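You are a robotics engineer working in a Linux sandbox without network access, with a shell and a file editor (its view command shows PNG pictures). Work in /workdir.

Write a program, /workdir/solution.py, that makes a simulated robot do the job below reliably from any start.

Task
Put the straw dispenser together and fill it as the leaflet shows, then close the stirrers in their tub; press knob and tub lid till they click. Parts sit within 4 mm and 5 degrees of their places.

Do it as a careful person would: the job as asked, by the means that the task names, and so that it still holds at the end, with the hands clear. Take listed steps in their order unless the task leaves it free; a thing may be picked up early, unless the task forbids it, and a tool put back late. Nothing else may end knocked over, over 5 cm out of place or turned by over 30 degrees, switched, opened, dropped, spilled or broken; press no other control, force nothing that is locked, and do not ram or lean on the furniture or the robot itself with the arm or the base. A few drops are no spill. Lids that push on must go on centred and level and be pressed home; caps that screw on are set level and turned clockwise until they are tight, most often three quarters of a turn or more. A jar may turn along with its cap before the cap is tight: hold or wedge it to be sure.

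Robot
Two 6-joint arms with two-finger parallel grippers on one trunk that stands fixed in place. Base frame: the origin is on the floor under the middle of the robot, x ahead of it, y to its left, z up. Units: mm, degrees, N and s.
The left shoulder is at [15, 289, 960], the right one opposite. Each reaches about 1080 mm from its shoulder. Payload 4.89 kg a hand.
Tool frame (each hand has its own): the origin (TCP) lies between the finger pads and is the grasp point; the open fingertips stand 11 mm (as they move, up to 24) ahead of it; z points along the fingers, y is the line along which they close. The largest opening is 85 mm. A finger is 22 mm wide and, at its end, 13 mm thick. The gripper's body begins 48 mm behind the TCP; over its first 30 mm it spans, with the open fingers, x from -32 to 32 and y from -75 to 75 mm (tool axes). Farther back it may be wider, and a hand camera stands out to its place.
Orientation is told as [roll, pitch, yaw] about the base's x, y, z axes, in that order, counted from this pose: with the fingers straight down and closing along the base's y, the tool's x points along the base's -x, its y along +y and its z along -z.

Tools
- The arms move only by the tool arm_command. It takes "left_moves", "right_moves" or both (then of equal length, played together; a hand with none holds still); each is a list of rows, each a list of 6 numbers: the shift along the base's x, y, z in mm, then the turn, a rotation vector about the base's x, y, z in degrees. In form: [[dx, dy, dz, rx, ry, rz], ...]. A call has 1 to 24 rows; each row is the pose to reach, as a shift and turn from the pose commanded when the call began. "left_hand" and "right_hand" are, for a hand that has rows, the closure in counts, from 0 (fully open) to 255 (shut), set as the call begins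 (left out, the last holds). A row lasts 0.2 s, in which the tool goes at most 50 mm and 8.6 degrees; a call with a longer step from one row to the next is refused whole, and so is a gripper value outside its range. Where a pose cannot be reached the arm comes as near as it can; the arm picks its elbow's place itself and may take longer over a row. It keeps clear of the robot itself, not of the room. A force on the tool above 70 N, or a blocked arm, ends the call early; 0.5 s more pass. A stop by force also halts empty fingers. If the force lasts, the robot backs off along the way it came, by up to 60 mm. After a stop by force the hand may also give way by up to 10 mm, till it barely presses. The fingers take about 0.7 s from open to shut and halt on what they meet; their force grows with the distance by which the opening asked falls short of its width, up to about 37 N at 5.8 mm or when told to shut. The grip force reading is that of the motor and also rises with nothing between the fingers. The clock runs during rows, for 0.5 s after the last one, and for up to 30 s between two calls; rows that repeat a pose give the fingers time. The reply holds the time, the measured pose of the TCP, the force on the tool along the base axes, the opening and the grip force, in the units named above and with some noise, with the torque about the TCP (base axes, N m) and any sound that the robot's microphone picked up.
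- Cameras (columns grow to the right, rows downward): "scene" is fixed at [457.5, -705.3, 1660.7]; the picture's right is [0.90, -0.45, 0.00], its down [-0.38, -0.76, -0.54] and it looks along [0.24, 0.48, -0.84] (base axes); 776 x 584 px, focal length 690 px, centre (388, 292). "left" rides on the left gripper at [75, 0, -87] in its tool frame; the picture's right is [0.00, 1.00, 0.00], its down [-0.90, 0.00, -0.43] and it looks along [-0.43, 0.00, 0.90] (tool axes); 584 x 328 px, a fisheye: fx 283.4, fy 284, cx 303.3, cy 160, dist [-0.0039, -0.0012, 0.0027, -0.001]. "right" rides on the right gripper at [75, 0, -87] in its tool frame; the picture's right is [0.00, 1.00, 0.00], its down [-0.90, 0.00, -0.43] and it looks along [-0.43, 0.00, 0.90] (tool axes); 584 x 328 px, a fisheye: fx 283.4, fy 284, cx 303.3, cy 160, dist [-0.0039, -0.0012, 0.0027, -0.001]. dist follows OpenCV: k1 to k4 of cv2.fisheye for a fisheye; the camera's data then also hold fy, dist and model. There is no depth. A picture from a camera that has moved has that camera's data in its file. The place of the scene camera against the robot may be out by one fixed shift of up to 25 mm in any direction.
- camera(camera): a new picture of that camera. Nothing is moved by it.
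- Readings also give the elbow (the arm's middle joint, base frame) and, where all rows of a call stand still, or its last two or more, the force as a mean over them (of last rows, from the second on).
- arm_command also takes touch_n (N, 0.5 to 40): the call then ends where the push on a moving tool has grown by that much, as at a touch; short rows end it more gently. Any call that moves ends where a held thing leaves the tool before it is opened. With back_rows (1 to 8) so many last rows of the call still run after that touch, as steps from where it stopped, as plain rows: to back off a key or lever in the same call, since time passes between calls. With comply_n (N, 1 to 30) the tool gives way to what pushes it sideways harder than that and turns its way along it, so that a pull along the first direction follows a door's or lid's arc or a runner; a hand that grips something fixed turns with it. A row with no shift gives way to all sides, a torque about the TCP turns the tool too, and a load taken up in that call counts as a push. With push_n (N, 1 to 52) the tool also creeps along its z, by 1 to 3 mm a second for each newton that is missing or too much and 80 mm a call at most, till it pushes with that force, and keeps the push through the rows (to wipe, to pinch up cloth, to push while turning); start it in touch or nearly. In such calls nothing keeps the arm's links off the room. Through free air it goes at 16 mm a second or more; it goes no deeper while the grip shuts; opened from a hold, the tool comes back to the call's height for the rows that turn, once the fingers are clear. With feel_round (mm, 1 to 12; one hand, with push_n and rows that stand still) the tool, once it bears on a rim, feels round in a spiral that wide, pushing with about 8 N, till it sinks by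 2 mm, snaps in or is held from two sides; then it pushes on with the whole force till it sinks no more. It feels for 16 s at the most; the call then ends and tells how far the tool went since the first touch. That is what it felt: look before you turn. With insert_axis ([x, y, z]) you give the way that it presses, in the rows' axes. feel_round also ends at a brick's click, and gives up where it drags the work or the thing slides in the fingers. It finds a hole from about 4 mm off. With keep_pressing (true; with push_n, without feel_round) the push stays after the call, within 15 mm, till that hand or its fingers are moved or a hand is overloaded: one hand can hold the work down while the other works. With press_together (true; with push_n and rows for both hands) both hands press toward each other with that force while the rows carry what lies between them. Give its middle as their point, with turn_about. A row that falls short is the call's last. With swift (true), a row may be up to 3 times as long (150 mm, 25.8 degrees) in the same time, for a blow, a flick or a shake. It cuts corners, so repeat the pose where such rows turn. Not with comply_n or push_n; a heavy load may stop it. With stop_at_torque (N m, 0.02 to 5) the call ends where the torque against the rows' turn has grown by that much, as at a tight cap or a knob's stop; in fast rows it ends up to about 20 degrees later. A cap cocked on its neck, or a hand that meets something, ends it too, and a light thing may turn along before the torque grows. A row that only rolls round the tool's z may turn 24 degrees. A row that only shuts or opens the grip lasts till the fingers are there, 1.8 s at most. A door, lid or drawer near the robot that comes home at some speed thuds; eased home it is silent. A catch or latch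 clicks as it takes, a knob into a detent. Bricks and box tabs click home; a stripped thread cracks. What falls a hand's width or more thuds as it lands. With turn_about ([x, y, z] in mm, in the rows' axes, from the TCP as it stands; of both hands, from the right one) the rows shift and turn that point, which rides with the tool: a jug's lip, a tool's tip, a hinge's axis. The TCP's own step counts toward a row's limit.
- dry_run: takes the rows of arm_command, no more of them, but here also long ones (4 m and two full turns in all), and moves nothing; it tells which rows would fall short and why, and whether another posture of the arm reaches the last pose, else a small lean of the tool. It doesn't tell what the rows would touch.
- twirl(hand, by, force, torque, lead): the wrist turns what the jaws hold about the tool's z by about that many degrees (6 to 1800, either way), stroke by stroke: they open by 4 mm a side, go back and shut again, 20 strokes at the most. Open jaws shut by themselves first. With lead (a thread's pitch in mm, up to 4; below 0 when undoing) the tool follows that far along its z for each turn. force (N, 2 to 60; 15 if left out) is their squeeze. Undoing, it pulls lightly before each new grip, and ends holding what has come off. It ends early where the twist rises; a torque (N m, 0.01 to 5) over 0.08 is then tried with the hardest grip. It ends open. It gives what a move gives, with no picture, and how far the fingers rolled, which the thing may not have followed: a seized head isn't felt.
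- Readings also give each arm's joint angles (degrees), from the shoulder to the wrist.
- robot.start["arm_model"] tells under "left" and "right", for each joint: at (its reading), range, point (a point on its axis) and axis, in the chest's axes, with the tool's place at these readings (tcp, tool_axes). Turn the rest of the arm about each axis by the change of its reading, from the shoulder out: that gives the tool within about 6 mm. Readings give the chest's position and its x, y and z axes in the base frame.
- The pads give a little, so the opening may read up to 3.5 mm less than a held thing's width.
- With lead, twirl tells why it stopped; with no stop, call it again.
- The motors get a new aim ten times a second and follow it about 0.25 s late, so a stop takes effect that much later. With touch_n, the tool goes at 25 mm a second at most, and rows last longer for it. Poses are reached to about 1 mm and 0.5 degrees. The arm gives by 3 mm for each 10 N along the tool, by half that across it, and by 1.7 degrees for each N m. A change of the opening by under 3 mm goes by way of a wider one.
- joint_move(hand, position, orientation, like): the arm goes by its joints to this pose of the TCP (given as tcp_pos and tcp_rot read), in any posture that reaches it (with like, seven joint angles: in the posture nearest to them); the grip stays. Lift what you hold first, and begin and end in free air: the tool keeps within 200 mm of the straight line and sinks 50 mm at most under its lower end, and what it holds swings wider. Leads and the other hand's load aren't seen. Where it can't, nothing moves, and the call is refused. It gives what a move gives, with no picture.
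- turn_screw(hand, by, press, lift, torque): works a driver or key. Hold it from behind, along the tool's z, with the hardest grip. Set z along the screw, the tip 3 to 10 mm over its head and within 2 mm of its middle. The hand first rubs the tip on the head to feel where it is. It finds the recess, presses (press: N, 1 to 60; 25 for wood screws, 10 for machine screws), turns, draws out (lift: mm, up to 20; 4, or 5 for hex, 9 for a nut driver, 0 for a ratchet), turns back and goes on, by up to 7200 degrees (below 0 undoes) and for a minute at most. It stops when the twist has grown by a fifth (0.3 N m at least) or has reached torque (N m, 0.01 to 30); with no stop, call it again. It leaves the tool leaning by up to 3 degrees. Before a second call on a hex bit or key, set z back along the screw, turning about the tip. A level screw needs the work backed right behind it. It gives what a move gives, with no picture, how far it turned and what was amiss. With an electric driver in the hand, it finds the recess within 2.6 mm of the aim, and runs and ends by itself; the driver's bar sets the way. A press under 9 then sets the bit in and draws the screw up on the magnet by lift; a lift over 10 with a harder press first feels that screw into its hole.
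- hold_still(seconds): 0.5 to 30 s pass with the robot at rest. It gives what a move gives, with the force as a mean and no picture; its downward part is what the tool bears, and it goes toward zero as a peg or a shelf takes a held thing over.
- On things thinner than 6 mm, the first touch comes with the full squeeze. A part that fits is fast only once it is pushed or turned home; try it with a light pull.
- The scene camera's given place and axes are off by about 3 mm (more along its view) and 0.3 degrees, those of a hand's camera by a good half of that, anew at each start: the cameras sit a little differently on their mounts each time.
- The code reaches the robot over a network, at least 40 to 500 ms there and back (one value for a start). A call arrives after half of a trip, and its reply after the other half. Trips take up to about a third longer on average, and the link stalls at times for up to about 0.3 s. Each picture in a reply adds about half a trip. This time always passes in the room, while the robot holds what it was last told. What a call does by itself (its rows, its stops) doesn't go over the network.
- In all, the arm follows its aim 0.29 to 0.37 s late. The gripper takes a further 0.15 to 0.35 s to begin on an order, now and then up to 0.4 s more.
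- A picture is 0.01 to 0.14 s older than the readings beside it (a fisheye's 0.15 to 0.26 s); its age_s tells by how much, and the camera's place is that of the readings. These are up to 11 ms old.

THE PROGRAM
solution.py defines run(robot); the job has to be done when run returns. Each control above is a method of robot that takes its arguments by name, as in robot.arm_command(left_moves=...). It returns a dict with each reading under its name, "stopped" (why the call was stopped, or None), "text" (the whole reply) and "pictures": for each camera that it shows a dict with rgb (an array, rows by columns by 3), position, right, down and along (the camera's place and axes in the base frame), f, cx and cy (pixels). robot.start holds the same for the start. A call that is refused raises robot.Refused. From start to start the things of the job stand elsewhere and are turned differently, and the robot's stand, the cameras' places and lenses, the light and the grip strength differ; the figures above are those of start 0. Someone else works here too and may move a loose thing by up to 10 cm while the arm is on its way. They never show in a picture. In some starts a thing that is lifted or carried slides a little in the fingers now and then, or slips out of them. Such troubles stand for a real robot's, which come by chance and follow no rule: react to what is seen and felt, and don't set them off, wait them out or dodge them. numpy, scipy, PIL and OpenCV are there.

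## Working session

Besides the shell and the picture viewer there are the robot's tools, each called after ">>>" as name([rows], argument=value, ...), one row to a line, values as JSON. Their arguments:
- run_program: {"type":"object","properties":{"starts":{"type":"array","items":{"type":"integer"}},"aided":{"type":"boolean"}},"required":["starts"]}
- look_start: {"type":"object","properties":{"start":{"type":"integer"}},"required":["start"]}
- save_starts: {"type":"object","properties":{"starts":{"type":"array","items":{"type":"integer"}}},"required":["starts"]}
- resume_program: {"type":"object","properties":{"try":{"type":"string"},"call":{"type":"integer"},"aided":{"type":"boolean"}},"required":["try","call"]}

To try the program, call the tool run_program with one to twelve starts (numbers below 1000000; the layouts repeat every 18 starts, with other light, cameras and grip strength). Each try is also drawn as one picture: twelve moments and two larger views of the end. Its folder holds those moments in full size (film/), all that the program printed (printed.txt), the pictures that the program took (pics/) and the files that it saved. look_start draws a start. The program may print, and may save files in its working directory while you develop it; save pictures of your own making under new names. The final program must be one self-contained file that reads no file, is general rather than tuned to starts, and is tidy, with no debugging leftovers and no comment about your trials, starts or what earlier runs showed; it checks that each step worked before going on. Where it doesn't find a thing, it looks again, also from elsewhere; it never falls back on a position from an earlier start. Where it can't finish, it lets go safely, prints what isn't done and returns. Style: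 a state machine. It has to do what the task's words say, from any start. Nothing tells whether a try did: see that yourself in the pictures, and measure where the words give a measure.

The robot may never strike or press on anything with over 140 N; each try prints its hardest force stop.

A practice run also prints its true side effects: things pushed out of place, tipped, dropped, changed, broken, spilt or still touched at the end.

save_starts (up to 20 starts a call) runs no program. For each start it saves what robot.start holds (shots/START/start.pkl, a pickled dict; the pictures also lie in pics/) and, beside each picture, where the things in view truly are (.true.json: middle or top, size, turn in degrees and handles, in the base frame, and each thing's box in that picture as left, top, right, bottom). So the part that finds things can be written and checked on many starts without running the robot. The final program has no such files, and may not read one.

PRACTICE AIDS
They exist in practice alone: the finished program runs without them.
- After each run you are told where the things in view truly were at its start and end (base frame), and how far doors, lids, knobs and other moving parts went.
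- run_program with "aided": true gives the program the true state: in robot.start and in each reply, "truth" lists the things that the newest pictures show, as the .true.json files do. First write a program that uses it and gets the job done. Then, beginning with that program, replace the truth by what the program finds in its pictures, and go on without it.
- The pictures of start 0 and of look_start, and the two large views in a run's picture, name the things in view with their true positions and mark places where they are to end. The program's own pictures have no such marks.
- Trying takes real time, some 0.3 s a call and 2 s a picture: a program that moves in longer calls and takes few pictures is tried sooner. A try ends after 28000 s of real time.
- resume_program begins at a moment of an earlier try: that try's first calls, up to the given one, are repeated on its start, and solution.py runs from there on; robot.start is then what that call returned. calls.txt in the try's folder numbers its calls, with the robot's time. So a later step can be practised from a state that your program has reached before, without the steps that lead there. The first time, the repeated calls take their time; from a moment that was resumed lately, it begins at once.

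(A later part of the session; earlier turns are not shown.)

```bash
cd /workdir && cat src/50_cell.py src/60_parts.py
```

```text
# ---------------------------------------------------------------- the room and ways through it

TABLE_TOP = box((300, -1200, 600), (1500, 1200, TABLE))
TRUNK = box((-250, -160, 0), (150, 160, 1100))
GRIP_PLAY = (2, 1, 1, 0.5, 0.7, 1)          # how far a held thing may be off, in the tool's frame
GRIP_LEEWAY = (7, 1, 7, 0.5, 7, 1)          # and how far once it has slid
OVER_ALL = TABLE + 142          # nothing loose on the table is taller


def shape_of(name):
    return SHAPES[name.split()[0]]


def shoulder(side):
    return place(MIRRORS[side], SHOULDER)


def strain(side, T):
    """A cost for being far from the shoulder, or near the end of the arm's reach or of the wrist's roll."""
    q = joints_for(side, T)
    return np.inf if q is None else 2 * max(0, 32 - q[2]) + max(0, abs(q[5]) - 155) + 0.01 * norm(T[:3, 3] - shoulder(side))


def within_reach(side, T, inwards=0):
    """Joint angles for the pose drawn towards the shoulder, at least by the given way, until it is reached with ease."""
    towards = unit((shoulder(side) - T[:3, 3]) * [1, 1, 0])
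    for way in range(inwards, inwards + 300, 10):
        q = joints_for(side, shift(*way * towards) @ T)
        if q is not None and (q[2] > 22 or way == 0):
            return q
    return None


def clearance(side, T, opening, obstacles, carried=()):
    q = joints_for(side, T)
    if q is None:
        return -99.0
    return gap(moved(T, hand_solids(round(opening)) + list(carried)) + arm_solids(side, q), obstacles)


def route(side, start, goal, opening, obstacles, carried=(), floor=OVER_ALL, margin=16):
    """Poses that lead up, across and down to the goal, no higher than need be; None if there is no way."""
    ends = [(T, clearance(side, T, opening, obstacles, carried)) for T in (start, goal)]

    def clear(T):
        wanted = min([margin] + [room - 1.5 + 0.12 * max(apart(T, end)[0] - 40, 0) for end, room in ends])
        return clearance(side, T, opening, obstacles, carried) >= wanted

    if joints_for(side, goal) is None:
        return None
    lowest = min(start[2, 3], goal[2, 3])
    if norm((goal - start)[:2, 3]) > 90:
        hanging = max(T[2, 3] - wire(moved(T, hand_solids(0)[:1] + list(carried)), 500)[:, 2].min() for T, _ in ends)
        lowest = max(lowest, floor + hanging)
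    for level, inwards in sorted(itertools.product(range(0, 400, 20), (0, 60, 130, 220)), key=sum):
        a, b = (within_reach(side, raised(T, max(0, lowest + level - T[2, 3])), inwards) for T, _ in ends)
        if a is None or b is None:
            continue
        across = np.linspace(a, b, int(np.abs((b - a) * [3, 3, 2, 1, 1, 1]).max() / 8) + 2)
        path = [arm_frames(side, q)[-1] for q in across] + [goal]
        if all(clear(T) for T in paced([start] + path, 25)[::-1]):
            return path
    return None


class Cell:
    """The robot, what is known about the things around it, and moves that keep clear of them."""

    def __init__(self, robot):
        self.robot, self.readings = robot, robot.start
        self.arms = {side: Arm(self, side) for side in MIRRORS}
        self.poses = {}             # things on the table, in the base frame
        self.fitted = {}            # parts that are in place, in the case's frame
        self.clicks = 0

    def call(self, name, **arguments):
        try:
            self.readings = getattr(self.robot, name)(**arguments)
        except self.robot.Refused as refusal:
            raise Trouble(f"a call was refused: {refusal}") from refusal
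        self.clicks += bool(re.search("heard:.*(click|snap)", self.readings["text"]))
        return self.readings

    def other(self, arm):
        return next(other for other in self.arms.values() if other is not arm)

    def solids(self, *without):
        things = dict(self.poses)
        if "case" in things:
            things.update({name: things["case"] @ T for name, T in self.fitted.items()})
        return [solid for name, T in things.items() if name not in without for solid in moved(T, shape_of(name).solids)]

    def blockers(self, *names):
        """What may hide these things from a camera, besides what is in them."""
        return self.solids(*names, "board 1", "board 2", *(self.fitted if "case" in names else ()))

    def shape(self, name):
        """A thing's shape; that of the case is partly hidden by what has been put into it."""
        shape = copy.copy(shape_of(name))
        if name == "case":
            shape.hiders = shape.hiders + [s for part, T in self.fitted.items() for s in moved(T, shape_of(part).solids)]
        return shape

    def obstacles(self, arm):
        other = self.other(arm)
        return self.solids() + [TABLE_TOP, TRUNK] + other.solids + moved(other.tool, other.carried)

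    def route(self, arm, goal, opening):
        floor = TABLE if arm.load == "case" else OVER_ALL
        return route(arm.side, arm.aim, goal, opening, self.obstacles(arm), arm.carried, floor)

    def travel(self, arm, goal, width=None):
        path = self.route(arm, goal, max(arm.opening, width or 0))
        if path is None:
            raise Trouble(f"no clear way for the {arm.side} arm")
        pace = (18, 4) if arm.load == "case" else (36, 6.5) if arm.load else (48, 8.2)
        arm.follow(path, *pace, width, rest=2)
        if not arm.load:
            arm.aim = stepped(arm.aim, 0.3 * step_between(arm.aim, arm.tool))

    def park(self, arm):
        goal = shift(*place(MIRRORS[arm.side], np.array([480.0, -480, 1060])))
        if apart(arm.aim, goal)[0] > 20:
            self.travel(arm, goal @ turn(z=np.clip(heading(arm.aim @ DOWN), -100, 100)) @ DOWN)

    def view(self, arm, point, yaw, height, aside=0.0):
        """A picture of a point, taken with the TCP about that high over it and the picture's width across yaw."""
        self.park(self.other(arm))
        obstacles = self.obstacles(arm)
        outwards = np.cross(unit((point - shoulder(arm.side)) * [1, 1, 0]), Z)
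        options = []
        for tilt, higher, extra in itertools.product((0, 15, 30, 45), (0, 40, 90, 150), range(-135, 181, 45)):
            T = shift(*point) @ turn(*tilt * outwards) @ turn(z=yaw + extra) @ shift(15 + aside, 0, height + higher) @ DOWN
            q = joints_for(arm.side, T)
            if q is not None and q[2] > 20:
                cost = 2 * tilt + higher + 80 * abs(np.sin(np.radians(extra))) + 0.2 * np.abs(q - arm.joints).max()
                options.append((cost, T))
        for _, T in sorted(options, key=lambda option: option[0]):
            if clearance(arm.side, T, 85, obstacles) > 20 and self.route(arm, T, 85):
                self.travel(arm, T, 85)
                return arm.look()
        raise Trouble(f"the {arm.side} hand has no view of that place")

    def stand_by(self, holder, own_view, stops):
        """Bring the other hand to where its camera adds most to the holder's own view of its load,
        clear of the poses that the holder will pass. Returns whether there is such a place."""
        arm, shape, T = self.other(holder), shape_of(holder.load), holder.held
        obstacles, blockers = self.obstacles(arm), self.blockers() + holder.solids
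        for U in stops:
            obstacles += moved(U, hand_solids(85) + holder.carried) + arm_solids(holder.side, joints_for(holder.side, U))

        def information(view):
            rows = view.edges(shape, T, blockers if view is not own_view else ())
            leverage = view.leverage(rows, holder.tool)
            return leverage.T @ leverage

        known = information(own_view) + np.diag(1 / np.square(GRIP_LEEWAY))
        corners = place(inv(holder.grasp), shape.corners)
        weights = np.r_[1, 1, 1, np.radians(norm(np.cross(corners[:, None], np.eye(3))).max(0))] ** 2
        camera, options = place(inv(arm.open_view.tool), arm.open_view.frame[:3, 3]), []
        for yaw, tilt, distance in itertools.product(range(0, 360, 15), (45, 58, 70), (270, 340, 420)):
            sight = shift(*place(T, shape.middle)) @ turn(z=yaw) @ turn(y=-tilt) @ shift(z=distance)
            U = sight @ turn(y=24) @ DOWN @ shift(*-camera)
            if strain(arm.side, U) < 30 and clearance(arm.side, U, 85, obstacles) > 28:
                view = arm.open_view.displaced(U @ inv(arm.open_view.tool))
                view.others = []
                doubt = np.sqrt(np.diag(np.linalg.inv(known + information(view))) @ weights)
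                options.append((doubt + 0.04 * strain(arm.side, U), U))
        for _, U in sorted(options, key=lambda option: option[0])[:12]:
            if self.route(arm, U, 85):
                self.travel(arm, U, 85)
                return True
        return False


# ---------------------------------------------------------------- how the parts are held and where they go

class Part:
    """width, opening: between the fingers while it is held, and while they come down around it.
    holds: (cost, place and attitude of the grip in the part's frame, how far the fingertips reach past it).
    seat: its place in the case's frame. entry: where it comes from. push: the force that tells it has arrived.
    nudge: by how much the aim is varied when it catches. drop: how far above its seat it may be let go.
    rest: where it comes to lie, if not at its seat. slack: how far from there it may be found."""

    def __init__(self, width, opening, holds, seat, entry, push=6, nudge=1.5, drop=0, squeeze=12, loosen=14,
                 rest=None, slack=(4, 4, 4, 5, 5, 5), clicks=False):
        self.width, self.opening, self.squeeze, self.loosen = width, opening, squeeze, loosen
        self.holds = sorted(((cost, T @ DOWN @ shift(z=depth - fingertip(width))) for cost, T, depth in holds),
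                            key=lambda hold: hold[0])
        self.seat, self.entry, self.push, self.nudge, self.drop = seat, np.array(entry, float), push, nudge, drop
        self.rest, self.slack, self.clicks = seat if rest is None else rest, np.array(slack, float), clicks


def round_holds(height, depth, leans):
    return [(1.5 * abs(a), shift(z=height) @ turn(z=yaw) @ turn(y=a), depth) for yaw in range(0, 360, 30) for a in leans]


def edge_holds(places, depth, leans):
    """Holds on an edge that runs along x; the hand may lean along it."""
    return [(cost + abs(a), shift(*point) @ turn(z=yaw) @ turn(y=a), depth - 0.1 * abs(a))
            for cost, point, yaws in places for yaw in yaws for a in leans]


BOTH = (0, 180)
RING = shift(-173, 13, 8)
PARTS = {
    "case": Part(4, 26, edge_holds([(0, (-19, 53.8, 124.5), BOTH)], 38, (0, -15, 15)), np.eye(4), (0, 0, 18), push=16,
                 loosen=18),
    "trough": Part(3, 24, edge_holds([(0.3 * abs(abs(x) - 30), (x, -27.5, 12), [180 * (x > 0)]) for x in (-60, -30, 30, 60)]
                                     + [(12, (x, -27.5, 12), BOTH) for x in (-30, 0, 30)], 6, (0, -15, 15, -30, 30)),
                   shift(0, -57, 8) @ turn(x=5) @ shift(y=29), (0, 0, 128), push=5, nudge=2.5, loosen=12,
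                   rest=shift(0, -30.5, 8)),
    "roller": Part(30, 39, [(15 - cant + abs(a), shift(-28 * way) @ turn(x=cant) @ turn(z=90 - 90 * way) @ turn(y=a), 6)
                            for cant in (15, 8, 0) for way in (1, -1) for a in (0, -15, 15)],
                   shift(z=44.5), (0, 0, 101), push=12, nudge=0.6, drop=28, loosen=5),
    "knob": Part(30, 44, [(a + yaw / 20, shift(3) @ turn(y=a) @ turn(z=yaw), 6.2 - 0.19 * a) for a in (12, 20) for yaw in BOTH],
                 shift(132, 0, 46), (24, 0, 0), push=8, nudge=1, loosen=8, rest=shift(131.5, 0, 45), clicks=True),
    "window": Part(6, 26, edge_holds([(0, (-25, 0, 77.5), [0]), (0, (25, 0, 77.5), [180])], 18, (0, -15, 15)),
                   shift(0, -17.6, 40.6), (0, 0, 92), push=8, nudge=1, loosen=10),
    "straw": Part(10, 19, [(cost + abs(a), shift(-15 * way) @ turn(z=90 - 90 * way) @ turn(y=a), depth - 0.19 * abs(a))
                           for cost, depth in ((0, 5), (10, 3.5)) for way in (1, -1) for a in (0, -12, 12)],
                  shift(0, 18, 104), (0, 0, 38), push=4, squeeze=4, loosen=8, rest=shift(0, 10, 62),
                  slack=(14, 36, 20, 5, 8, 12)),
    "cover": Part(24, 50, [(cost + 25 * abs(np.cos(np.radians(heading(T)))), T, depth)
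                           for cost, T, depth in round_holds(40.5, 9, (0, -15, 15, -25, 25))],
                  shift(0, 13.5, 113.5), (0, 0, 24), nudge=2),
    "tub": Part(50, 72, round_holds(104, 14, (0, -15, 15)), RING, (0, 0, 42), push=5, squeeze=5),
    "bundle": Part(24, 46, round_holds(108, 8, (0, -12, 12)), RING @ shift(z=4), (0, 0, 124), push=4, drop=22, loosen=6,
                   slack=(16, 16, 5, 12, 12, 5)),
    "lid": Part(59, 76, round_holds(6, 3.5, (0,)), RING @ shift(z=111), (0, 0, 20), push=28, nudge=1,
                clicks=True),
}
ORDER = ["trough", "roller", "knob", "window", "straw 1", "straw 2", "straw 3", "straw 4", "cover", "tub", "bundle", "lid"]
APPROACH = shift(z=-45)


def part_of(name):
    return PARTS[name.split()[0]]


def seating(part, side, hold, case, obstacles):
    """The cost of setting a part in with this hold, and how far above its seat the hand has to let go."""
    seated = case @ part.seat @ hold
    entry = case @ shift(*part.entry) @ part.seat @ hold
    cost = max(strain(side, T) for T in (seated, entry, seated @ APPROACH))
    if cost < np.inf and clearance(side, entry, part.width, obstacles) > 4:
        for drop in range(0, part.drop + 1, 2):
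            T = raised(seated, drop)
            room = min(clearance(side, U, part.width + part.loosen, obstacles) for U in (T, T @ APPROACH))
            if room > 1.5:
                return cost + drop + 3 * max(0, 8 - room), drop
    return np.inf, None


def picking(part, side, T, obstacles):
    """The cost of taking hold of a part with the tool at T."""
    cost = max(strain(side, U) for U in (T, T @ APPROACH, raised(T, 30)))
    if cost == np.inf:
        return cost
    room = min(clearance(side, U, part.opening, obstacles) for U in (T, T @ APPROACH))
    return cost + 4 * max(0, 8 - room) if room > 0.8 else np.inf


Plan = collections.namedtuple("Plan", "cost side pose hold drop", defaults=[None] * 4)


def plan(cell, name, case, gone=(), sides=tuple(MIRRORS)):
    """The easiest way to take a part from where it lies to its seat in a case at the given pose."""
    part, best = part_of(name), Plan(np.inf)
    obstacles = cell.solids(name, *gone) + [TABLE_TOP]
    twins = [cell.poses[name] @ turn(z=angle) for angle in range(0, 360, shape_of(name).period or 30)]
    known = {}
    for (cost, hold), side in itertools.product(part.holds, sides):
        if cost >= best.cost:
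            break
        takes = []
        for T in twins:
            key = side, ((T @ hold).round(1) + 0).tobytes()
            if key not in known:
                known[key] = picking(part, side, T @ hold, obstacles)
            if cost + known[key] < best.cost:
                takes.append((known[key], T))
        seat_cost, drop = seating(part, side, hold, case, obstacles) if takes else (np.inf, None)
        for pick_cost, T in takes if seat_cost < np.inf else ():
            roll = abs(joints_for(side, T @ hold)[5] - joints_for(side, case @ part.seat @ hold)[5])
            best = min(best, Plan(cost + pick_cost + seat_cost + 0.05 * roll, side, T, hold, drop), key=lambda p: p.cost)
    return best


def effort(cell, names, case):
    """The cost of fitting these parts, one after the other, with the case at the given pose."""
    standing, cell.poses["case"] = cell.poses["case"], case
    total = 0
    for k in reversed(range(len(names))):
        total += plan(cell, names[k], case, names[:k]).cost if total < np.inf else 0
    cell.poses["case"] = standing
    return total


def stations(cell):
    """Free places for the case between the boards, the likeliest first: knob end to the right, ring to the left."""
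    right, left = (cell.poses[name][:3, 3] for name in ("board 1", "board 2"))
    bench = shift(*(right + left) / 2) @ turn(z=(heading(cell.poses["board 1"]) + 90) % 180 - 90)
    shape, others, places = SHAPES["case"], cell.solids("case", *cell.fitted), []
    for x, y, yaw in itertools.product(range(-120, 61, 30), range(-100, 101, 10), range(-180, 180, 10)):
        T = bench @ shift(x, y) @ turn(z=yaw) @ shift(*-shape.middle[:2])
        if place(inv(bench) @ T, shape.corners)[:, 0].min() > -185 and gap(moved(T, shape.solids[:2]), others) > 9:
            turned = apart(T, cell.poses["case"])[1]
            places.append((abs((yaw + 270) % 360 - 180) + 0.5 * turned + 0.2 * abs(x + 60) + 0.3 * abs(y), T))
    chosen = []
    for _, T in sorted(places, key=lambda option: option[0]):
        if all(sum(apart(T, U) * np.array([1, 2.5])) > 45 for U in chosen):
            chosen.append(T)
            yield T


def best_station(cell, names):
    """Where the case should stand for these parts; None if it is well where it is."""
    best, station, tried = effort(cell, names, cell.poses["case"]) - 100, None, 0
    for T in stations(cell) if best > 30 * len(names) else ():
        move = plan(cell, "case", T, cell.fitted)
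        cost = move.cost + effort(cell, names, T) if move.cost < np.inf else np.inf
        if cost < best:
            obstacles = cell.solids("case", *cell.fitted) + [TABLE_TOP]
            path = route(move.side, raised(move.pose @ move.hold, 18), raised(T @ move.hold, 18), 2, obstacles,
                         moved(inv(move.hold), SHAPES["case"].solids), TABLE)
            cost += max(U[2, 3] for U in path) - path[-1][2, 3] if path else np.inf
        if cost < best:
            best, station = cost, T
        tried += 1 if cost < np.inf else 0.1
        if tried > 6 and best < np.inf:
            break
    return station
```

```bash
cd /workdir && cat src/70_job.py
```

```text
# ---------------------------------------------------------------- the job, as a state machine

LOOKOUTS = {"right": [(520, -130, 0), (720, -130, 0), (800, -380, 20), (740, -380, 0), (520, -380, 0)],
            "left": [(520, 30, 0), (720, 30, 0), (800, 280, 20), (740, 280, 0), (520, 280, 0)]}
BENCH = (430, 1020, -680, 560)
BOARDS = ["board 1", "board 2"]
STRAWS = [name for name in ORDER if name.startswith("straw")]
KITS = [[STRAWS, ["roller"], ["knob"], ["trough"]], [["cover"], ["tub"], ["bundle"], ["lid"], ["window"]]]
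CASE_PLAY = (1, 1, 0, 0, 0, 0.3)
CAMERA_PLAY = (1, 1, 1, 0.1, 0.1, 0.1)
NUDGES = [(0, 0), (1, 0), (-1, 0), (0, 1), (0, -1), (2, 0), (-2, 0)]
PATIENCE = 14


def around(T, reach, further=0):
    return T[0, 3] - reach, T[0, 3] + reach + further, T[1, 3] - reach, T[1, 3] + reach


class Astray(Trouble):
    """A thing is not where it was thought to be."""


class Job:
    """Each state does one step, checks it and returns the next state. Trouble leads to recover."""

    def __init__(self, robot):
        self.cell = Cell(robot)
        self.todo = list(ORDER)
        self.arm = self.cell.arms["right"]
        self.plan = None
        self.station = None         # where the case is being moved to
        self.views = []             # close pictures of the part in turn
        self.watched = False        # whether the other hand stands by with its camera
        self.way_out = []           # poses that lead the hand back into free air
        self.surveyed = False       # whether the table is believed to be as last seen
        self.calibrated = set()
        self.troubles = collections.Counter()
        self.catches = collections.Counter()

    def run(self):
        state = self.survey
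        while state:
            try:
                state = state()
            except Trouble as trouble:
                print(f"{self.name}, {state.__name__}: {trouble}")
                self.surveyed &= not isinstance(trouble, Astray)
                self.troubles[self.name] += 1
                state = self.recover if self.troubles[self.name] < PATIENCE else self.give_up

    @property
    def name(self):
        return self.todo[0] if self.todo else "end"

    @property
    def part(self):
        return part_of(self.name)

    @property
    def shape(self):
        return self.cell.shape(self.name)

    @property
    def base(self):
        """The frame in which the seat of the part in turn is given."""
        return self.station if self.name == "case" else self.cell.poses["case"]

    def aim(self, back=0.0):
        """The tool pose that has the held part at its seat (back=0) or at its entry (back=1)."""
        a, b = self.part.nudge * np.array(NUDGES[self.catches[self.name] % len(NUDGES)])
        nudge = shift(0, b, a) if self.part.entry[0] else shift(a, b, 0)
        return self.base @ shift(*back * self.part.entry) @ nudge @ self.part.seat @ self.arm.grasp

    def holding(self):
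        part = self.part
        return max(part.width - 4.5, part.width - part.squeeze + 1, 1) < self.arm.opening < part.width + 2.5

    # ------------------------------------------------------------ finding

    def note(self, names, views, region, yaws=None):
        """Find things that look alike, in their region or else anywhere on the bench."""
        cell, names = self.cell, [name for name in names if name not in self.cell.fitted]
        for where in (region, BENCH) if names else ():
            fits = find(cell.shape(names[0]), views, where, cell.blockers(*names), len(names) + 3, yaws)[:len(names)]
            if len(fits) == len(names) and fits[-1].share > 0.45:
                cell.poses.update(zip(names, sorted((fit.pose for fit in fits), key=lambda T: T[0, 3])))
                return
        if names:
            raise Astray(f"the {names[0].split()[0]} is not to be seen")

    def survey(self):
        """Look over the whole table, from other places each time, and closer where a part was last seen."""
        cell, views, aside = self.cell, [], 35 * self.troubles[self.name] % 90
        for side, lookouts in LOOKOUTS.items():
            arm = cell.arms[side]
            cell.park(cell.other(arm))
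            for x, y, tilt in lookouts:
                cell.travel(arm, shift(x - aside, y + aside, 1080) @ turn(y=-tilt) @ DOWN, 85)
                views.append(arm.look())
        if self.name in cell.poses:
            spot = np.r_[cell.poses[self.name][:2, 3], TABLE]
            views += [cell.view(self.arm, spot + offset, 0, 240) for offset in ((-50, -40, 0), (50, 0, 0), (-30, 60, 0))]
        before, cell.poses = cell.poses, {}
        try:
            self.note(BOARDS, views, BENCH)
            cell.poses.update(zip(BOARDS, sorted((cell.poses[name] for name in BOARDS), key=lambda T: T[1, 3])))
            middle = (cell.poses[BOARDS[0]] + cell.poses[BOARDS[1]]) / 2
            self.note(["case"], views, around(middle, 230))
            self.note(["leaflet"], views, around(shift(x=290) @ middle, 170), range(-10, 11))
            for board, kit in zip(BOARDS, KITS):
                for names in kit:
                    self.note(names, views, around(cell.poses[board], 230, 60))
        finally:
            cell.poses = before | cell.poses
        self.surveyed = True
        return self.arrange

    def confirm(self, name, views, fit, hiders=()):
        """Take over a fit at a thing's known place, unless it is poor or a place near by agrees better with the views."""
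        cell, shape = self.cell, self.cell.shape(name)
        for other in find(shape, views, around(fit.pose, 125), cell.blockers(name) + list(hiders), 2)[:1]:
            if other.share > max(fit.share + 0.1, 0.5) and gap_between(other.pose, fit.pose, shape) > 6:
                cell.poses[name] = other.pose
                raise Astray(f"the {name} has moved")
        if fit.share < 0.4:
            raise Astray(f"the {name} is not where it was")
        cell.poses[name] = fit.pose

    def gauge(self, arm):
        """Measure the case from close by, and with it how this hand's camera sits on its mount."""
        cell, shape, case = self.cell, self.cell.shape("case"), self.cell.poses["case"]
        views = [cell.view(arm, place(case, np.array([x, 0, 70.0])), heading(case) + yaw, 130)
                 for x, yaw in ((-90, 90), (40, 90), (-30, 0))]
        self.confirm("case", views, refine(shape, case, views, shape.play, cell.blockers("case"), ROUGH))
        cell.poses["case"] = refine(shape, cell.poses["case"], views, shape.play, cell.blockers("case"),
                                    calibrate=arm.side not in self.calibrated).pose
        self.calibrated.add(arm.side)

    def case_views(self, view, hiders=()):
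        """Measure the case in the hand's own view and in the other hand's, and make both agree about it."""
        cell, shape = self.cell, self.cell.shape("case")
        views = [view] + ([cell.other(self.arm).look()] if self.watched else [])
        blockers = cell.blockers("case") + list(hiders)
        self.confirm("case", views, refine(shape, cell.poses["case"], views, CASE_PLAY, blockers, ROUGH), hiders)
        case = cell.poses["case"]
        fits = [refine(shape, case, [view], CAMERA_PLAY, blockers, pivot=inv(case) @ view.frame) for view in views]
        return [view.displaced(case @ inv(fit.pose)) for view, fit in zip(views, fits)]

    # ------------------------------------------------------------ one part after the other

    def arrange(self):
        """Move the case first if a hand could not get at every seat."""
        self.todo = [name for name in self.todo if name != "case"]
        self.station = best_station(self.cell, self.todo) if "cover" in self.todo else None
        if self.station is not None:
            self.todo.insert(0, "case")
        return self.choose

    def choose(self):
        if not self.todo:
            return self.finish
        self.plan = plan(self.cell, self.name, self.base, self.cell.fitted if self.name == "case" else ())
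        if self.plan.side is None:
            raise Astray("no hand can take it to its seat")
        self.arm = self.cell.arms[self.plan.side]
        for arm in (self.cell.other(self.arm), self.arm):
            if arm.side not in self.calibrated:
                self.gauge(arm)
                return self.choose
        return self.locate

    def locate(self):
        cell, T = self.cell, self.cell.poses[self.name]
        top = place(T, self.shape.middle * [1, 1, 1.7])
        self.views = [cell.view(self.arm, top, heading(T) + 90, 110, aside) for aside in (-30, 30)]
        self.confirm(self.name, self.views, refine_either_way(self.shape, T, self.views, cell.blockers(self.name), ROUGH))
        side = self.arm.side
        self.choose()
        return self.pick if self.arm.side == side else self.locate

    def pick(self):
        cell, arm, part, (_, _, T, hold, _) = self.cell, self.arm, self.part, self.plan
        cell.travel(arm, T @ hold @ APPROACH, part.opening)
        view, blockers = arm.look(), cell.blockers(self.name)
        if refine(self.shape, T, [view], self.shape.play / 4, blockers).share < 0.35:
            raise Astray("it is not where it was")
        T = refine(self.shape, T, self.views + [view], self.shape.play, blockers).pose
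        arm.settle(T @ hold @ APPROACH)
        self.way_out = [arm.aim]
        if arm.feel(T @ hold, 6) > 2:
            raise Astray("the fingers met something on the way down")
        arm.grip(part.width - part.squeeze)
        if not self.holding():
            raise Astray(f"the fingers closed to {arm.opening:.1f} mm")
        off = (inv(T @ hold) @ arm.tool)[:3, 3]
        arm.load, arm.grasp = self.name, hold @ shift(off[0], 0, off[2])
        del cell.poses[self.name]
        self.way_out = []
        arm.follow([raised(arm.aim, 18 if self.name == "case" else 35)], 8)
        return self.carry

    def carry(self):
        if apart(self.arm.aim, self.aim(back=1))[0] > 10:
            self.cell.park(self.cell.other(self.arm))
            self.watched = False
            self.cell.travel(self.arm, self.aim(back=1))
        if not self.holding():
            raise Astray("it has left the fingers")
        return self.insert if self.name == "case" else self.align

    def align(self):
        """Measure the case, and how the part sits in the fingers."""
        cell, arm = self.cell, self.arm
        view = arm.look()
        self.watched = self.watched or cell.stand_by(arm, view, [self.aim(back=0.5), self.aim()])
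        views = self.case_views(view, moved(arm.held, self.shape.solids))
        fit = track(self.shape, arm.held, views, GRIP_PLAY, GRIP_LEEWAY, cell.blockers(), arm.grasp)
        if fit.share < 0.3:
            raise Trouble("it is not to be seen in the fingers")
        arm.grasp = inv(fit.pose) @ arm.tool
        arm.settle(self.aim(back=1))
        return self.insert

    def insert(self):
        cell, arm, part = self.cell, self.arm, self.part
        self.way_out, clicks = [self.aim(back=1)], cell.clicks
        beyond = 0 if self.plan.drop or self.name in STRAWS else 2 + 0.35 * part.push
        goal = raised(self.aim(back=-beyond / norm(part.entry)), self.plan.drop)
        short = arm.feel(goal, part.push) - beyond
        if not self.holding():
            raise Astray("it has left the fingers")
        if short > 3 or part.clicks and cell.clicks == clicks:
            self.catches[self.name] += 1
            raise Trouble(f"it caught {short:.1f} mm short of its seat" if short > 3 else "it did not click")
        return self.release

    def release(self):
        cell, arm, part = self.cell, self.arm, self.part
        if arm.force[2] > 4:
            arm.follow([arm.tool @ shift(z=-0.5)], 5)
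        arm.grip(part.width + part.loosen)
        cell.poses[self.name], arm.load, self.way_out = arm.held, None, [arm.aim @ APPROACH]
        if self.name == "trough":
            front = -self.base[:3, 1]
            arm.feel(shift(*10 * front) @ arm.aim, 2.5, 1.5)
            arm.follow([shift(*-4 * front) @ arm.aim], 5)
        arm.follow([arm.aim @ APPROACH], 10, rest=2)
        self.way_out = []
        return self.check

    def check(self):
        """See that the part lies at its place; if it is seen elsewhere, it is taken up again."""
        cell, arm, name, part = self.cell, self.arm, self.name, self.part
        if name == "case":
            cell.poses[name] = shift(*cell.poses[name][:2, 3], TABLE) @ turn(z=heading(cell.poses[name]))
            self.todo.pop(0)
            self.gauge(arm)
            return self.choose
        views = self.case_views(arm.look())
        rest, freedom = cell.poses["case"] @ part.rest, self.shape.play > 0
        for yaw in (None, 90, 0):
            if yaw is not None:
                views.append(cell.view(arm, place(rest, self.shape.middle * [1, 1, 2]), heading(rest) + yaw, 150))
            fit = track(self.shape, rest, views, 0.3 * part.slack * freedom, part.slack * freedom, cell.blockers(name))
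            seated = np.all(np.abs(step_between(np.eye(4), inv(rest) @ fit.pose)) < part.slack)
            log("check", name, fmt(inv(rest) @ fit.pose), round(fit.share, 2))
            if seated and fit.share > 0.3:
                break
        if not part.clicks and not (seated and fit.share > 0.3):
            cell.poses[name] = fit.pose
            raise Trouble("it does not lie at its place") if fit.share > 0.45 else Astray("it is not to be seen at its place")
        del cell.poses[name]
        cell.fitted[self.todo.pop(0)] = part.rest
        return self.choose

    # ------------------------------------------------------------ trouble and the end

    def recover(self):
        cell, arm = self.cell, self.arm
        if arm.load and not self.holding():
            cell.poses[arm.load], arm.load, self.surveyed = self.plan.pose, None, False
        if self.way_out:
            if not arm.load:
                arm.grip(self.part.opening if self.name in cell.poses else arm.opening)
            way, self.way_out = self.way_out, []
            arm.follow(way, 8, rest=2)
        if arm.load:
            if not self.surveyed and arm.load != "case":
                self.watched = False
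                self.gauge(cell.other(arm))
                cell.park(cell.other(arm))
                self.surveyed = True
            return self.carry
        if not self.todo:
            return None
        return self.choose if self.surveyed else self.survey

    def finish(self):
        for arm in (self.cell.other(self.arm), self.arm):
            self.cell.park(arm)
        print("The dispenser is put together and filled, and the stirrer tub is closed.")

    def give_up(self):
        print("Not done:", ", ".join(self.todo))


def run(robot):
    Job(robot).run()
```

```bash
cd /workdir && cat dev/mock.py dev/trace.py dev/build.sh dev/sum.sh dev/lib.py dev/sv.py
```

```text
# kinematic mock: python3 dev/mock.py START [fault ...]; vision answers come from the mock's world
import sys,os,glob,pickle,time
_start=int(sys.argv[1]); FAULTS=sys.argv[2:]
exec(open('/workdir/dev/sv.py').read())
os.makedirs(f'/tmp/mock{_start}',exist_ok=True); os.chdir(f'/tmp/mock{_start}')
_V,WORLD,_tr=survey(18+_start%18); WORLD={k:v for k,v in WORLD.items()}
_D=pickle.load(open(glob.glob(f'/workdir/runs/01[45]_start{18+_start%18}/survey.pkl')[0],'rb')); _pic=_D[0]['pic']
_S0=pickle.load(open(f'/workdir/shots/{_start%18}/start.pkl','rb'))
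_rng=np.random.default_rng(1); FULL='full' in FAULTS
def _kind(shape): return next(k for k,v in SHAPES.items() if v.outline is shape.outline)
def _same(shape): return [T for n,T in WORLD.items() if n.split()[0]==_kind(shape)]
def _like(shape,T,guess):
    tw=[T@turn(z=a) for a in np.arange(0,360,shape.period or 2)]
    if _kind(shape) in('straw','roller'): tw=[U@turn(x=a) for U in tw for a in range(0,360,5)]
    return min(tw,key=lambda U:apart(U,guess)[1])
_refine,_scatter,_findr=refine,scatter,find; _seen=set()
def _once(key): r=key not in _seen; _seen.add(key); return r or FULL
def refine(shape,guess,views,play,*a,**k):
    if _once((sys._getframe(2).f_code.co_name,sys._getframe(1).f_code.co_name)): _refine(shape,guess,views,play,*a,**{**k,'calibrate':False})
    T=_like(shape,min(_same(shape),key=lambda U:apart(U,guess)[0]),guess); d=apart(T,guess)
    return Fit(T,90,100) if d[0]<(45 if _kind(shape)=='straw' else 12) and d[1]<15 else Fit(guess,10,100)
def scatter(shape,guess,*a,**k):
    if _once('scatter'): _scatter(shape,guess,*a,**k)
    return guess
def evidence(*a): return 0
def find(shape,views,region,blockers=(),keep=4,yaws=None):
    if _once('find'): _findr(shape,views[:1],region,blockers,1,yaws)
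    c=np.array([region[0]+region[1],region[2]+region[3]])/2
    return [Fit(T,90,100) for T in sorted(_same(shape),key=lambda T:norm(T[:2,3]-c)) if region[0]<T[0,3]<region[1] and region[2]<T[1,3]<region[3] and (not blockers or gap(moved(T,shape.solids),blockers)>-6)]
class Mock:
    class Refused(Exception): pass
    def __init__(s):
        s.T={}; s.o={'left':85,'right':85}; s.held={}; s.t=0; s.lift={}; s.least={}
        for h in MIRRORS: s.T[h]=shift(*_S0[h+'_tcp_pos'])@DOWN
        s.start=s.reply()
    def reply(s,stopped=None,text=''):
        r=dict(t=s.t,stopped=stopped,text=text,pictures={})
        for h,T in s.T.items():
            q=joints_for(h,T); assert q is not None,('unreachable',h,fmt(T))
            r.update({h+'_tcp_pos':T[:3,3].tolist(),h+'_tcp_rot':Rotation.from_matrix((T@inv(DOWN))[:3,:3]).as_euler('xyz',degrees=True).tolist(),h+'_opening':s.o[h],h+'_finger_force':0,h+'_ft_force':[0,0,0],h+'_wrist_torque':[0,0,0],h+'_joint angles':np.insert(q,2,0).tolist()})
        return r
    def camera(s,camera):
        G=s.T[camera]@CAM; r=s.reply(); r['pictures'][camera]=dict(_pic,position=G[:3,3],right=G[:3,0],down=G[:3,1],along=G[:3,2]); return r
    def hold_still(s,seconds): s.t+=seconds; return s.reply()
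    def arm_command(s,touch_n=None,**k):
        h='left' if 'left_moves' in k else 'right'; rows=np.array(k[h+'_moves']); assert 1<=len(rows)<=24
        T0=s.T[h]; prev=T0; s.t+=0.2*len(rows)+0.7; text=''
        if h+'_hand' in k:
            w=(255-k[h+'_hand'])/3
            if h in s.held:
                n=s.held[h][0]
                if w>part_of(n).width:
                    del s.held[h]; C=WORLD['case']
                    if n!='case' and apart(WORLD[n],C@part_of(n).seat)[0]<35: WORLD[n]=C@part_of(n).rest
                    elif n!='case': print('   mock: let go of',n,'at',fmt(WORLD[n]))
            elif w<s.o[h]:
                near=[n for n in WORLD if n.split()[0] in PARTS and w<part_of(n).width and gap(moved(WORLD[n],shape_of(n).solids),[box((-3,-part_of(n).width/2,-5),(3,part_of(n).width/2,fingertip(part_of(n).width)),T0)])<0]
                if near: n=min(near,key=lambda n:n=='case'); s.held[h]=n,inv(T0)@WORLD[n]; s.lift[h]=WORLD[n].copy()
            s.o[h]=part_of(s.held[h][0]).width if h in s.held else w
        for i,row in enumerate(rows):
            T=stepped(T0,row); d=apart(prev,T); assert d[0]<=50.01 and d[1]<=8.61,d; prev=T
            if h in s.held:
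                n,G=s.held[h]; U=T@G
                if touch_n and n!='case':
                    C=WORLD['case']; p=part_of(n); e=unit(p.entry); off=(inv(C)@U)[:3,3]-p.seat[:3,3]; depth=off@e
                    if 'catch:'+n in FAULTS and depth<15: FAULTS.remove('catch:'+n); return s.reply('touch')
                    if depth<0 and norm(off)<30:
                        s.T[h]=shift(*-depth*(C[:3,:3]@e))@T; WORLD[n]=s.T[h]@G
                        return s.reply('touch','heard: snap' if p.clicks and 'mute:'+n not in FAULTS else '')
                if touch_n and n=='case' and U[2,3]<TABLE: s.T[h]=raised(T,TABLE-U[2,3]); WORLD[n]=s.T[h]@G; return s.reply('touch')
                if n=='case':
                    for m in WORLD:
                        if m.split()[0] in PARTS and m!='case' and apart(WORLD[m],WORLD[n]@part_of(m).rest)[0]<1: WORLD[m]=U@part_of(m).rest
                WORLD[n]=U
                f=[f for f in FAULTS if f.startswith('slip:'+n)]
                if f and U[2,3]>s.lift[h][2,3]+50:
                    FAULTS.remove(f[0]); WORLD[n]=shift(8,5,0)@s.lift[h]; del s.held[h]; s.T[h]=T; s.o[h]=0
                    if f[0].endswith(':over'): WORLD[n]=shift(*s.lift[h][:2,3],0)@shift(-70,20,TABLE+{'tub':23,'bundle':12,'knob':12}[n])@turn(z=_rng.uniform(0,360))@turn(y=90)
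                    return s.reply('the held thing left the tool')
            s.T[h]=T
        for f in [f for f in FAULTS if f.startswith('move:')]:
            _,n,when=f.split(':')
            if s.t>float(when): FAULTS.remove(f); WORLD[n]=shift(-30,12)@WORLD[n]; print('   mock: moved',n)
        return s.reply()
exec(open('/workdir/dev/trace.py').read())
_t=time.time(); run(Mock()); print('start',_start,'cpu',round(time.time()-_t),[l for l in open('trace.txt') if l.startswith('==')][-1].strip(),'unwatched',sum('watched False' in l for l in open('trace.txt')))


# ---- development tracing (not part of the final program)
import pickle, os, sys, time, traceback
np.set_printoptions(precision=1, suppress=True, linewidth=200)
LOG=open('trace.txt','w',buffering=1)
def log(*a): print(*a,file=LOG)
def fmt(T):
    e=Rotation.from_matrix(T[:3,:3]).as_euler('xyz',degrees=True); return '[%.1f %.1f %.1f|%.1f %.1f %.1f]'%(*T[:3,3],*e)
KNOWN=('tcp_pos','tcp_rot','ft_force','wrist_torque','opening:','finger_force','joint angles','elbow','chest','joints allow','mean','truth')
TRUE={'case':'case','trough':'trough','roller':'grooved','knob':'knob','window':'window','straw':'jumbo','cover':'cover','tub':'stirrer tub','bundle':'bundle','lid':'tub lid'}
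class Spy:
    def __init__(s,robot): s.robot=robot; s.start=robot.start; s.n=0; s.Refused=robot.Refused; s.job=None; s.shots={}; s.last={}
    def __getattr__(s,name):
        def f(**k):
            s.n+=1; r=getattr(s.robot,name)(**k); j=s.job; cell=j.cell
            if name=='camera':
                a=cell.arms[k['camera']]; p=dict(r['pictures'][k['camera']]); png=cv2.imencode('.png',p.pop('rgb'))[1]
                s.shots[s.n]=dict(pic=p,png=png,side=a.side,tool=a.tool,opening=a.opening,truth=r.get('truth'),mount=a.lens.mount.copy(),white=a.lens.white,poses=dict(cell.poses),fitted=dict(cell.fitted),grasp=a.grasp,load=a.load,name=j.name,state=s.state)
                o=''; a=j.arm
                for t in r.get('truth') or []:
                    c=np.array(t['centre'])
                    if TRUE.get(j.name.split()[0],'#') in t['name'] and 'board' not in t['name']:
                        if a.load and norm(c-a.tool[:3,3])<120: o+=f" T-inhand {place(inv(a.held),c)} yaw {t['yaw']-heading(a.held):.0f} tilt {t['tilt']}"
                        elif s.state=='check' and 'case' in cell.poses and norm(c-cell.poses['case'][:3,3])<260: o+=f" T-case {place(inv(cell.poses['case']),c)} yaw {t['yaw']-heading(cell.poses['case']):.0f} tilt {t['tilt']}"
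                        elif j.name in cell.poses and norm(c-cell.poses[j.name][:3,3])<150 and 'jumbo' not in t['name']: o+=f" T-lying {place(inv(cell.poses[j.name]),c)} yaw {t['yaw']-heading(cell.poses[j.name]):.0f} tilt {t['tilt']}"
                    if 'jumbo' not in t['name']:
                        if t['name'] in s.last and norm(c-s.last[t['name']])>6 and TRUE.get(j.name.split()[0],'#') not in t['name']: o+=f" MOVED {t['name']} {c-s.last[t['name']]}"
                        s.last[t['name']]=c
                log(f"  {s.n} pic {k['camera']}",o)
            else:
                h='left' if 'left_moves' in k else 'right' if 'right_moves' in k else k.get('hand',j.arm.side)
                ex=[l[:90] for l in r['text'].split('\n') if l and not any(w in l for w in KNOWN) and not l.startswith('t:')]
                old=cell.readings; cell.readings=r; a=cell.arms[h]; C=cell.poses.get('case',np.eye(4))
                if ex or 'touch_n' in k or s.state not in('survey','locate','choose'):
                    log(f"  {s.n} t{r['t']:.0f} {h[0]}{len(k.get(h+'_moves',[]))}{'T' if 'touch_n' in k else ''}",fmt(inv(C)@a.held) if a.load else fmt(inv(C)@a.tool@DOWN),f"F{C[:3,:3].T@np.array(r[h+'_ft_force'])} M{(C[:3,:3].T@np.array(r[h+'_wrist_torque'])*100).round().astype(int)} o{r[h+'_opening']} g{r[h+'_finger_force']}",*ex)
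                cell.readings=old
            return r
        return f
_SH={id(v.outline):k for k,v in SHAPES.items()}
def _traced(fn):
    def g(shape,guess,views,*a,**k):
        f=fn(shape,guess,views,*a,**k); who=sys._getframe(1).f_code.co_name
        if who not in('find','refine_either_way','g','<listcomp>') and not (who=='case_views' and len(views)==1 and 'pivot' in k and max(np.abs(step_between(guess,f.pose)[:3]))<1.5): log(f'    {fn.__name__}@{who} {_SH.get(id(shape.outline))} x{len(views)} d{fmt(inv(guess)@f.pose)} share {f.share:.2f} merit {f.merit:.0f}')
        return f
    return g
refine=_traced(refine); refine_either_way=_traced(refine_either_way)
_find=find
def find(shape,views,*a,**k):
    F=_find(shape,views,*a,**k)
    if sys._getframe(1).f_code.co_name!='confirm' or shape.outline is not case_outline: log(f'    find {_SH.get(id(shape.outline))}',*[f'{fmt(f.pose)}{f.share:.2f}' for f in F[:4 if shape.outline is straw_outline else 2]])
    return F
def _state(name):
    fn=getattr(Job,name)
    def g(self):
        spy=self.cell.robot; outer=sys._getframe(1).f_code.co_name=='run'
        if outer:
            spy.state=name; log(f'== {name} {self.name} n{spy.n} t{self.cell.readings["t"]:.0f} cpu{time.process_time():.0f}')
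            if name in('choose','recover','carry'):
                self.cell.robot=None; pickle.dump((spy.n,name,{k:v for k,v in vars(self).items() if k not in('cell','arm','views','plan')},self.plan and tuple(self.plan),self.arm.side,self.cell.poses,self.cell.fitted,{s:(a.aim,a.load,a.grasp,vars(a.lens),a.open_view and {k:v for k,v in vars(a.open_view).items() if k not in('image','lens','free')}|{'free':cv2.imencode('.png',a.open_view.free.astype(np.uint8))[1]}) for s,a in self.cell.arms.items()}),open(f'state_{spy.n}.pkl','wb')); self.cell.robot=spy
        g0=self.arm.grasp
        try: r=fn(self)
        except Trouble as t: log('!! TROUBLE',t); raise
        if name=='align': log('    slid',fmt(inv(self.arm.grasp)@g0),'watched',self.watched,'obs',fmt(inv(self.cell.poses['case'])@self.cell.other(self.arm).tool@DOWN))
        if name=='choose' and self.plan: log('    plan',self.plan.side,round(self.plan.cost),fmt(self.plan.hold@DOWN),self.plan.drop)
        return r
    g.__name__=name; setattr(Job,name,g)
for _n in 'survey arrange choose locate pick carry align insert release check recover finish give_up'.split()+[n for n in('press','regrip','seek','set_down','inspect') if hasattr(Job,n)]: _state(_n)
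def run(robot):
    spy=Spy(robot); job=Job(spy); spy.job=job; spy.state=''
    try:
        if robot.start['t']>0:
            n,name,D,pl,side,job.cell.poses,job.cell.fitted,A=pickle.load(open(open('/workdir/dev/resume.txt').read().strip(),'rb'))
            spy.n=n; vars(job).update(D); job.plan=pl and Plan(*pl); job.arm=job.cell.arms[side]
            for s,a in job.cell.arms.items(): a.aim,a.load,a.grasp,L,W=A[s]; vars(a.lens).update(L); a.open_view=View.__new__(View); vars(a.open_view).update(W,lens=a.lens,free=cv2.imdecode(W['free'],0).astype(np.float32))
            first=[getattr(job,name)]; survey=job.survey
            def start():
                job.survey=survey; return first[0]
            job.survey=start
        job.run()
    except Exception: log(traceback.format_exc()); raise
    finally: pickle.dump(spy.shots,open('shots.pkl','wb'))
#!/bin/bash
# build.sh [extra files]: src/* plus extras -> solution.py
cd /workdir; cat src/*.py "$@" > solution.py; python3 -m py_compile solution.py && wc -l solution.py
#!/bin/bash
# sum.sh runs/NNN_*: troubles and timing
for d in "$@"; do echo "--- $d $(grep '^==' $d/trace.txt | tail -1)"; grep -E "^==|TROUBLE|MOVED|Error" $d/trace.txt | awk '/^==/{s=$2" "$3" "$4" "$5;next}{print "   "s": "substr($0,1,150)}'; done
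import glob,pickle,json,sys,os
exec(''.join(open(f).read() for f in sorted(glob.glob('/workdir/src/*.py'))))
np.set_printoptions(precision=2,suppress=True,linewidth=170)
CAM=shift(75,0,-87); CAM[:3,:3]=np.array([[0,1,0],[-0.903,0,-0.4297],[-0.4297,0,0.903]]).T
def oldview(f,lens,opening=85):
    P=pickle.load(open(f+'.pkl','rb'))['pic']; G=shift(*P['position']); G[:3,:3]=np.c_[P['right'],P['down'],P['along']]
    return View(P,lens,G@inv(CAM),opening)
def draw(view,items,scale=1.5,blockers=()):
    im=np.clip(view.image[...,::-1]*0.8,0,1)**0.7*255; im=im*(0.75+0.25*view.free[...,None]); im[...,0]+=20*(1-view.free)
    im=cv2.resize(np.clip(im,0,255).astype(np.uint8),None,fx=scale,fy=scale,interpolation=cv2.INTER_CUBIC)
    for sh,T in items:
        rows=view.edges(sh,T,blockers)
        if not len(rows): continue
        uv,n,d,s=match_edges(view,rows,1.5)
        for p,dd,ss in zip(uv,d,s): cv2.circle(im,(int(p[0]*scale*8-4),int(p[1]*scale*8-4)),7,(0,255,0) if ss>0 and abs(dd)<0.9 else (0,0,255),-1,cv2.LINE_AA,3)
    return np.ascontiguousarray(im[::-1,::-1])
def grid(ims,cols,out='/workdir/v/a.png'):
    H=max(i.shape[0] for i in ims); W=max(i.shape[1] for i in ims); M=np.zeros((H*(-(-len(ims)//cols)),W*cols,3),np.uint8)
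    for k,i in enumerate(ims): M[k//cols*H:k//cols*H+i.shape[0],k%cols*W:k%cols*W+i.shape[1]]=i
    cv2.imwrite(out,M)
def fmt(T):
    e=Rotation.from_matrix(T[:3,:3]).as_euler('xyz',degrees=True); return '[%.1f %.1f %.1f|%.1f %.1f %.1f]'%(*T[:3,3],*e)
def snapview(f,lens=None):
    D=pickle.load(open(f+'.pkl','rb'))
    if lens is None: lens=Lens(); lens.mount=D['mount']; lens.white=D['white']
    return View(D['pic'],lens,D['tool'],round(D['opening'])),D
def ortho(v,C,o,u,w,ur,vr,s=9,gain=1.3,step=5):
    U,W=np.meshgrid(np.arange(ur[0],ur[1],1/s),np.arange(vr[1],vr[0],-1/s))
    P=place(C,np.array(o,float)+U[...,None]*u+W[...,None]*w)
    im=cv2.remap(v.image,(v.project(P)-.5).astype(np.float32),None,cv2.INTER_CUBIC)[...,::-1]
    im=np.ascontiguousarray((np.clip(im*gain,0,1)**.6*255).astype(np.uint8))
    for b in range(vr[0],vr[1],step):
        y=int((vr[1]-b)*s); cv2.line(im,(0,y),(8,y),(0,0,255)); cv2.putText(im,str(b),(10,y+4),0,.4,(0,0,255))
        for a in range(ur[0],ur[1],step): cv2.circle(im,(int((a-ur[0])*s),y),1,(0,0,255),-1)
    for b in range(ur[0],ur[1],step):
        y=int((b-ur[0])*s); cv2.line(im,(y,0),(y,8),(0,0,255)); cv2.putText(im,str(b),(y-8,20),0,.4,(0,0,255))
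    cv2.putText(im,str(place(inv(C),v.frame[:3,3]).round())+str(o),(60,50),0,.5,(255,0,0))
    return im
from PIL import Image
_S={}
def shots(run):
    if run not in _S: _S[run]=pickle.load(open(f'/workdir/runs/{run}/shots.pkl','rb'))
    return _S[run]
def shot(run,n,lens=None):
    S=shots(run); D=S[n]; pic=dict(D['pic'])
    if 'png' in D: pic['rgb']=cv2.imdecode(D['png'],1)
    else:
        F=[f for f in sorted(glob.glob(f'/workdir/runs/{run}/pics/*.png')) if '/000_' not in f]
        pic['rgb']=np.array(Image.open(F[sorted(S).index(n)]).convert('RGB'))
    if lens is None: lens=Lens(); lens.mount=D['mount']; lens.white=D['white']
    return View(pic,lens,D['tool'],round(D['opening'])),D
exec(open('/workdir/dev/lib.py').read())
_x=open('/workdir/dev/x1.py').read(); exec(_x[_x.index('NAMES='):_x.index('KNOWN=')])
import time
def survey(s):
    D=pickle.load(open(glob.glob(f'/workdir/runs/01[45]_start{s}/survey.pkl')[0],'rb'))
    L={'left':Lens(),'right':Lens()}; V=[View(d['pic'],L[d['side']],d['tool'],85) for d in D]
    tr={}
    for d in D:
        for t in d['truth']: tr[(t['name'],round(t['centre'][0]/8) if 'jumbo' in t['name'] else 0)]=t
    return V,from_truth(list(tr.values())),tr
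def err(name,T,P):
    sh=shape_of(name); best=None
    for n,U in P.items():
        if n.split()[0]!=name.split()[0]: continue
        d=T[:3,3]-U[:3,3]; a=heading(T)-heading(U); p=sh.period or 1e-9; a=(a+p/2)%p-p/2
        if best is None or norm(d)<norm(best[:3]): best=np.r_[d,a]
    return best
```

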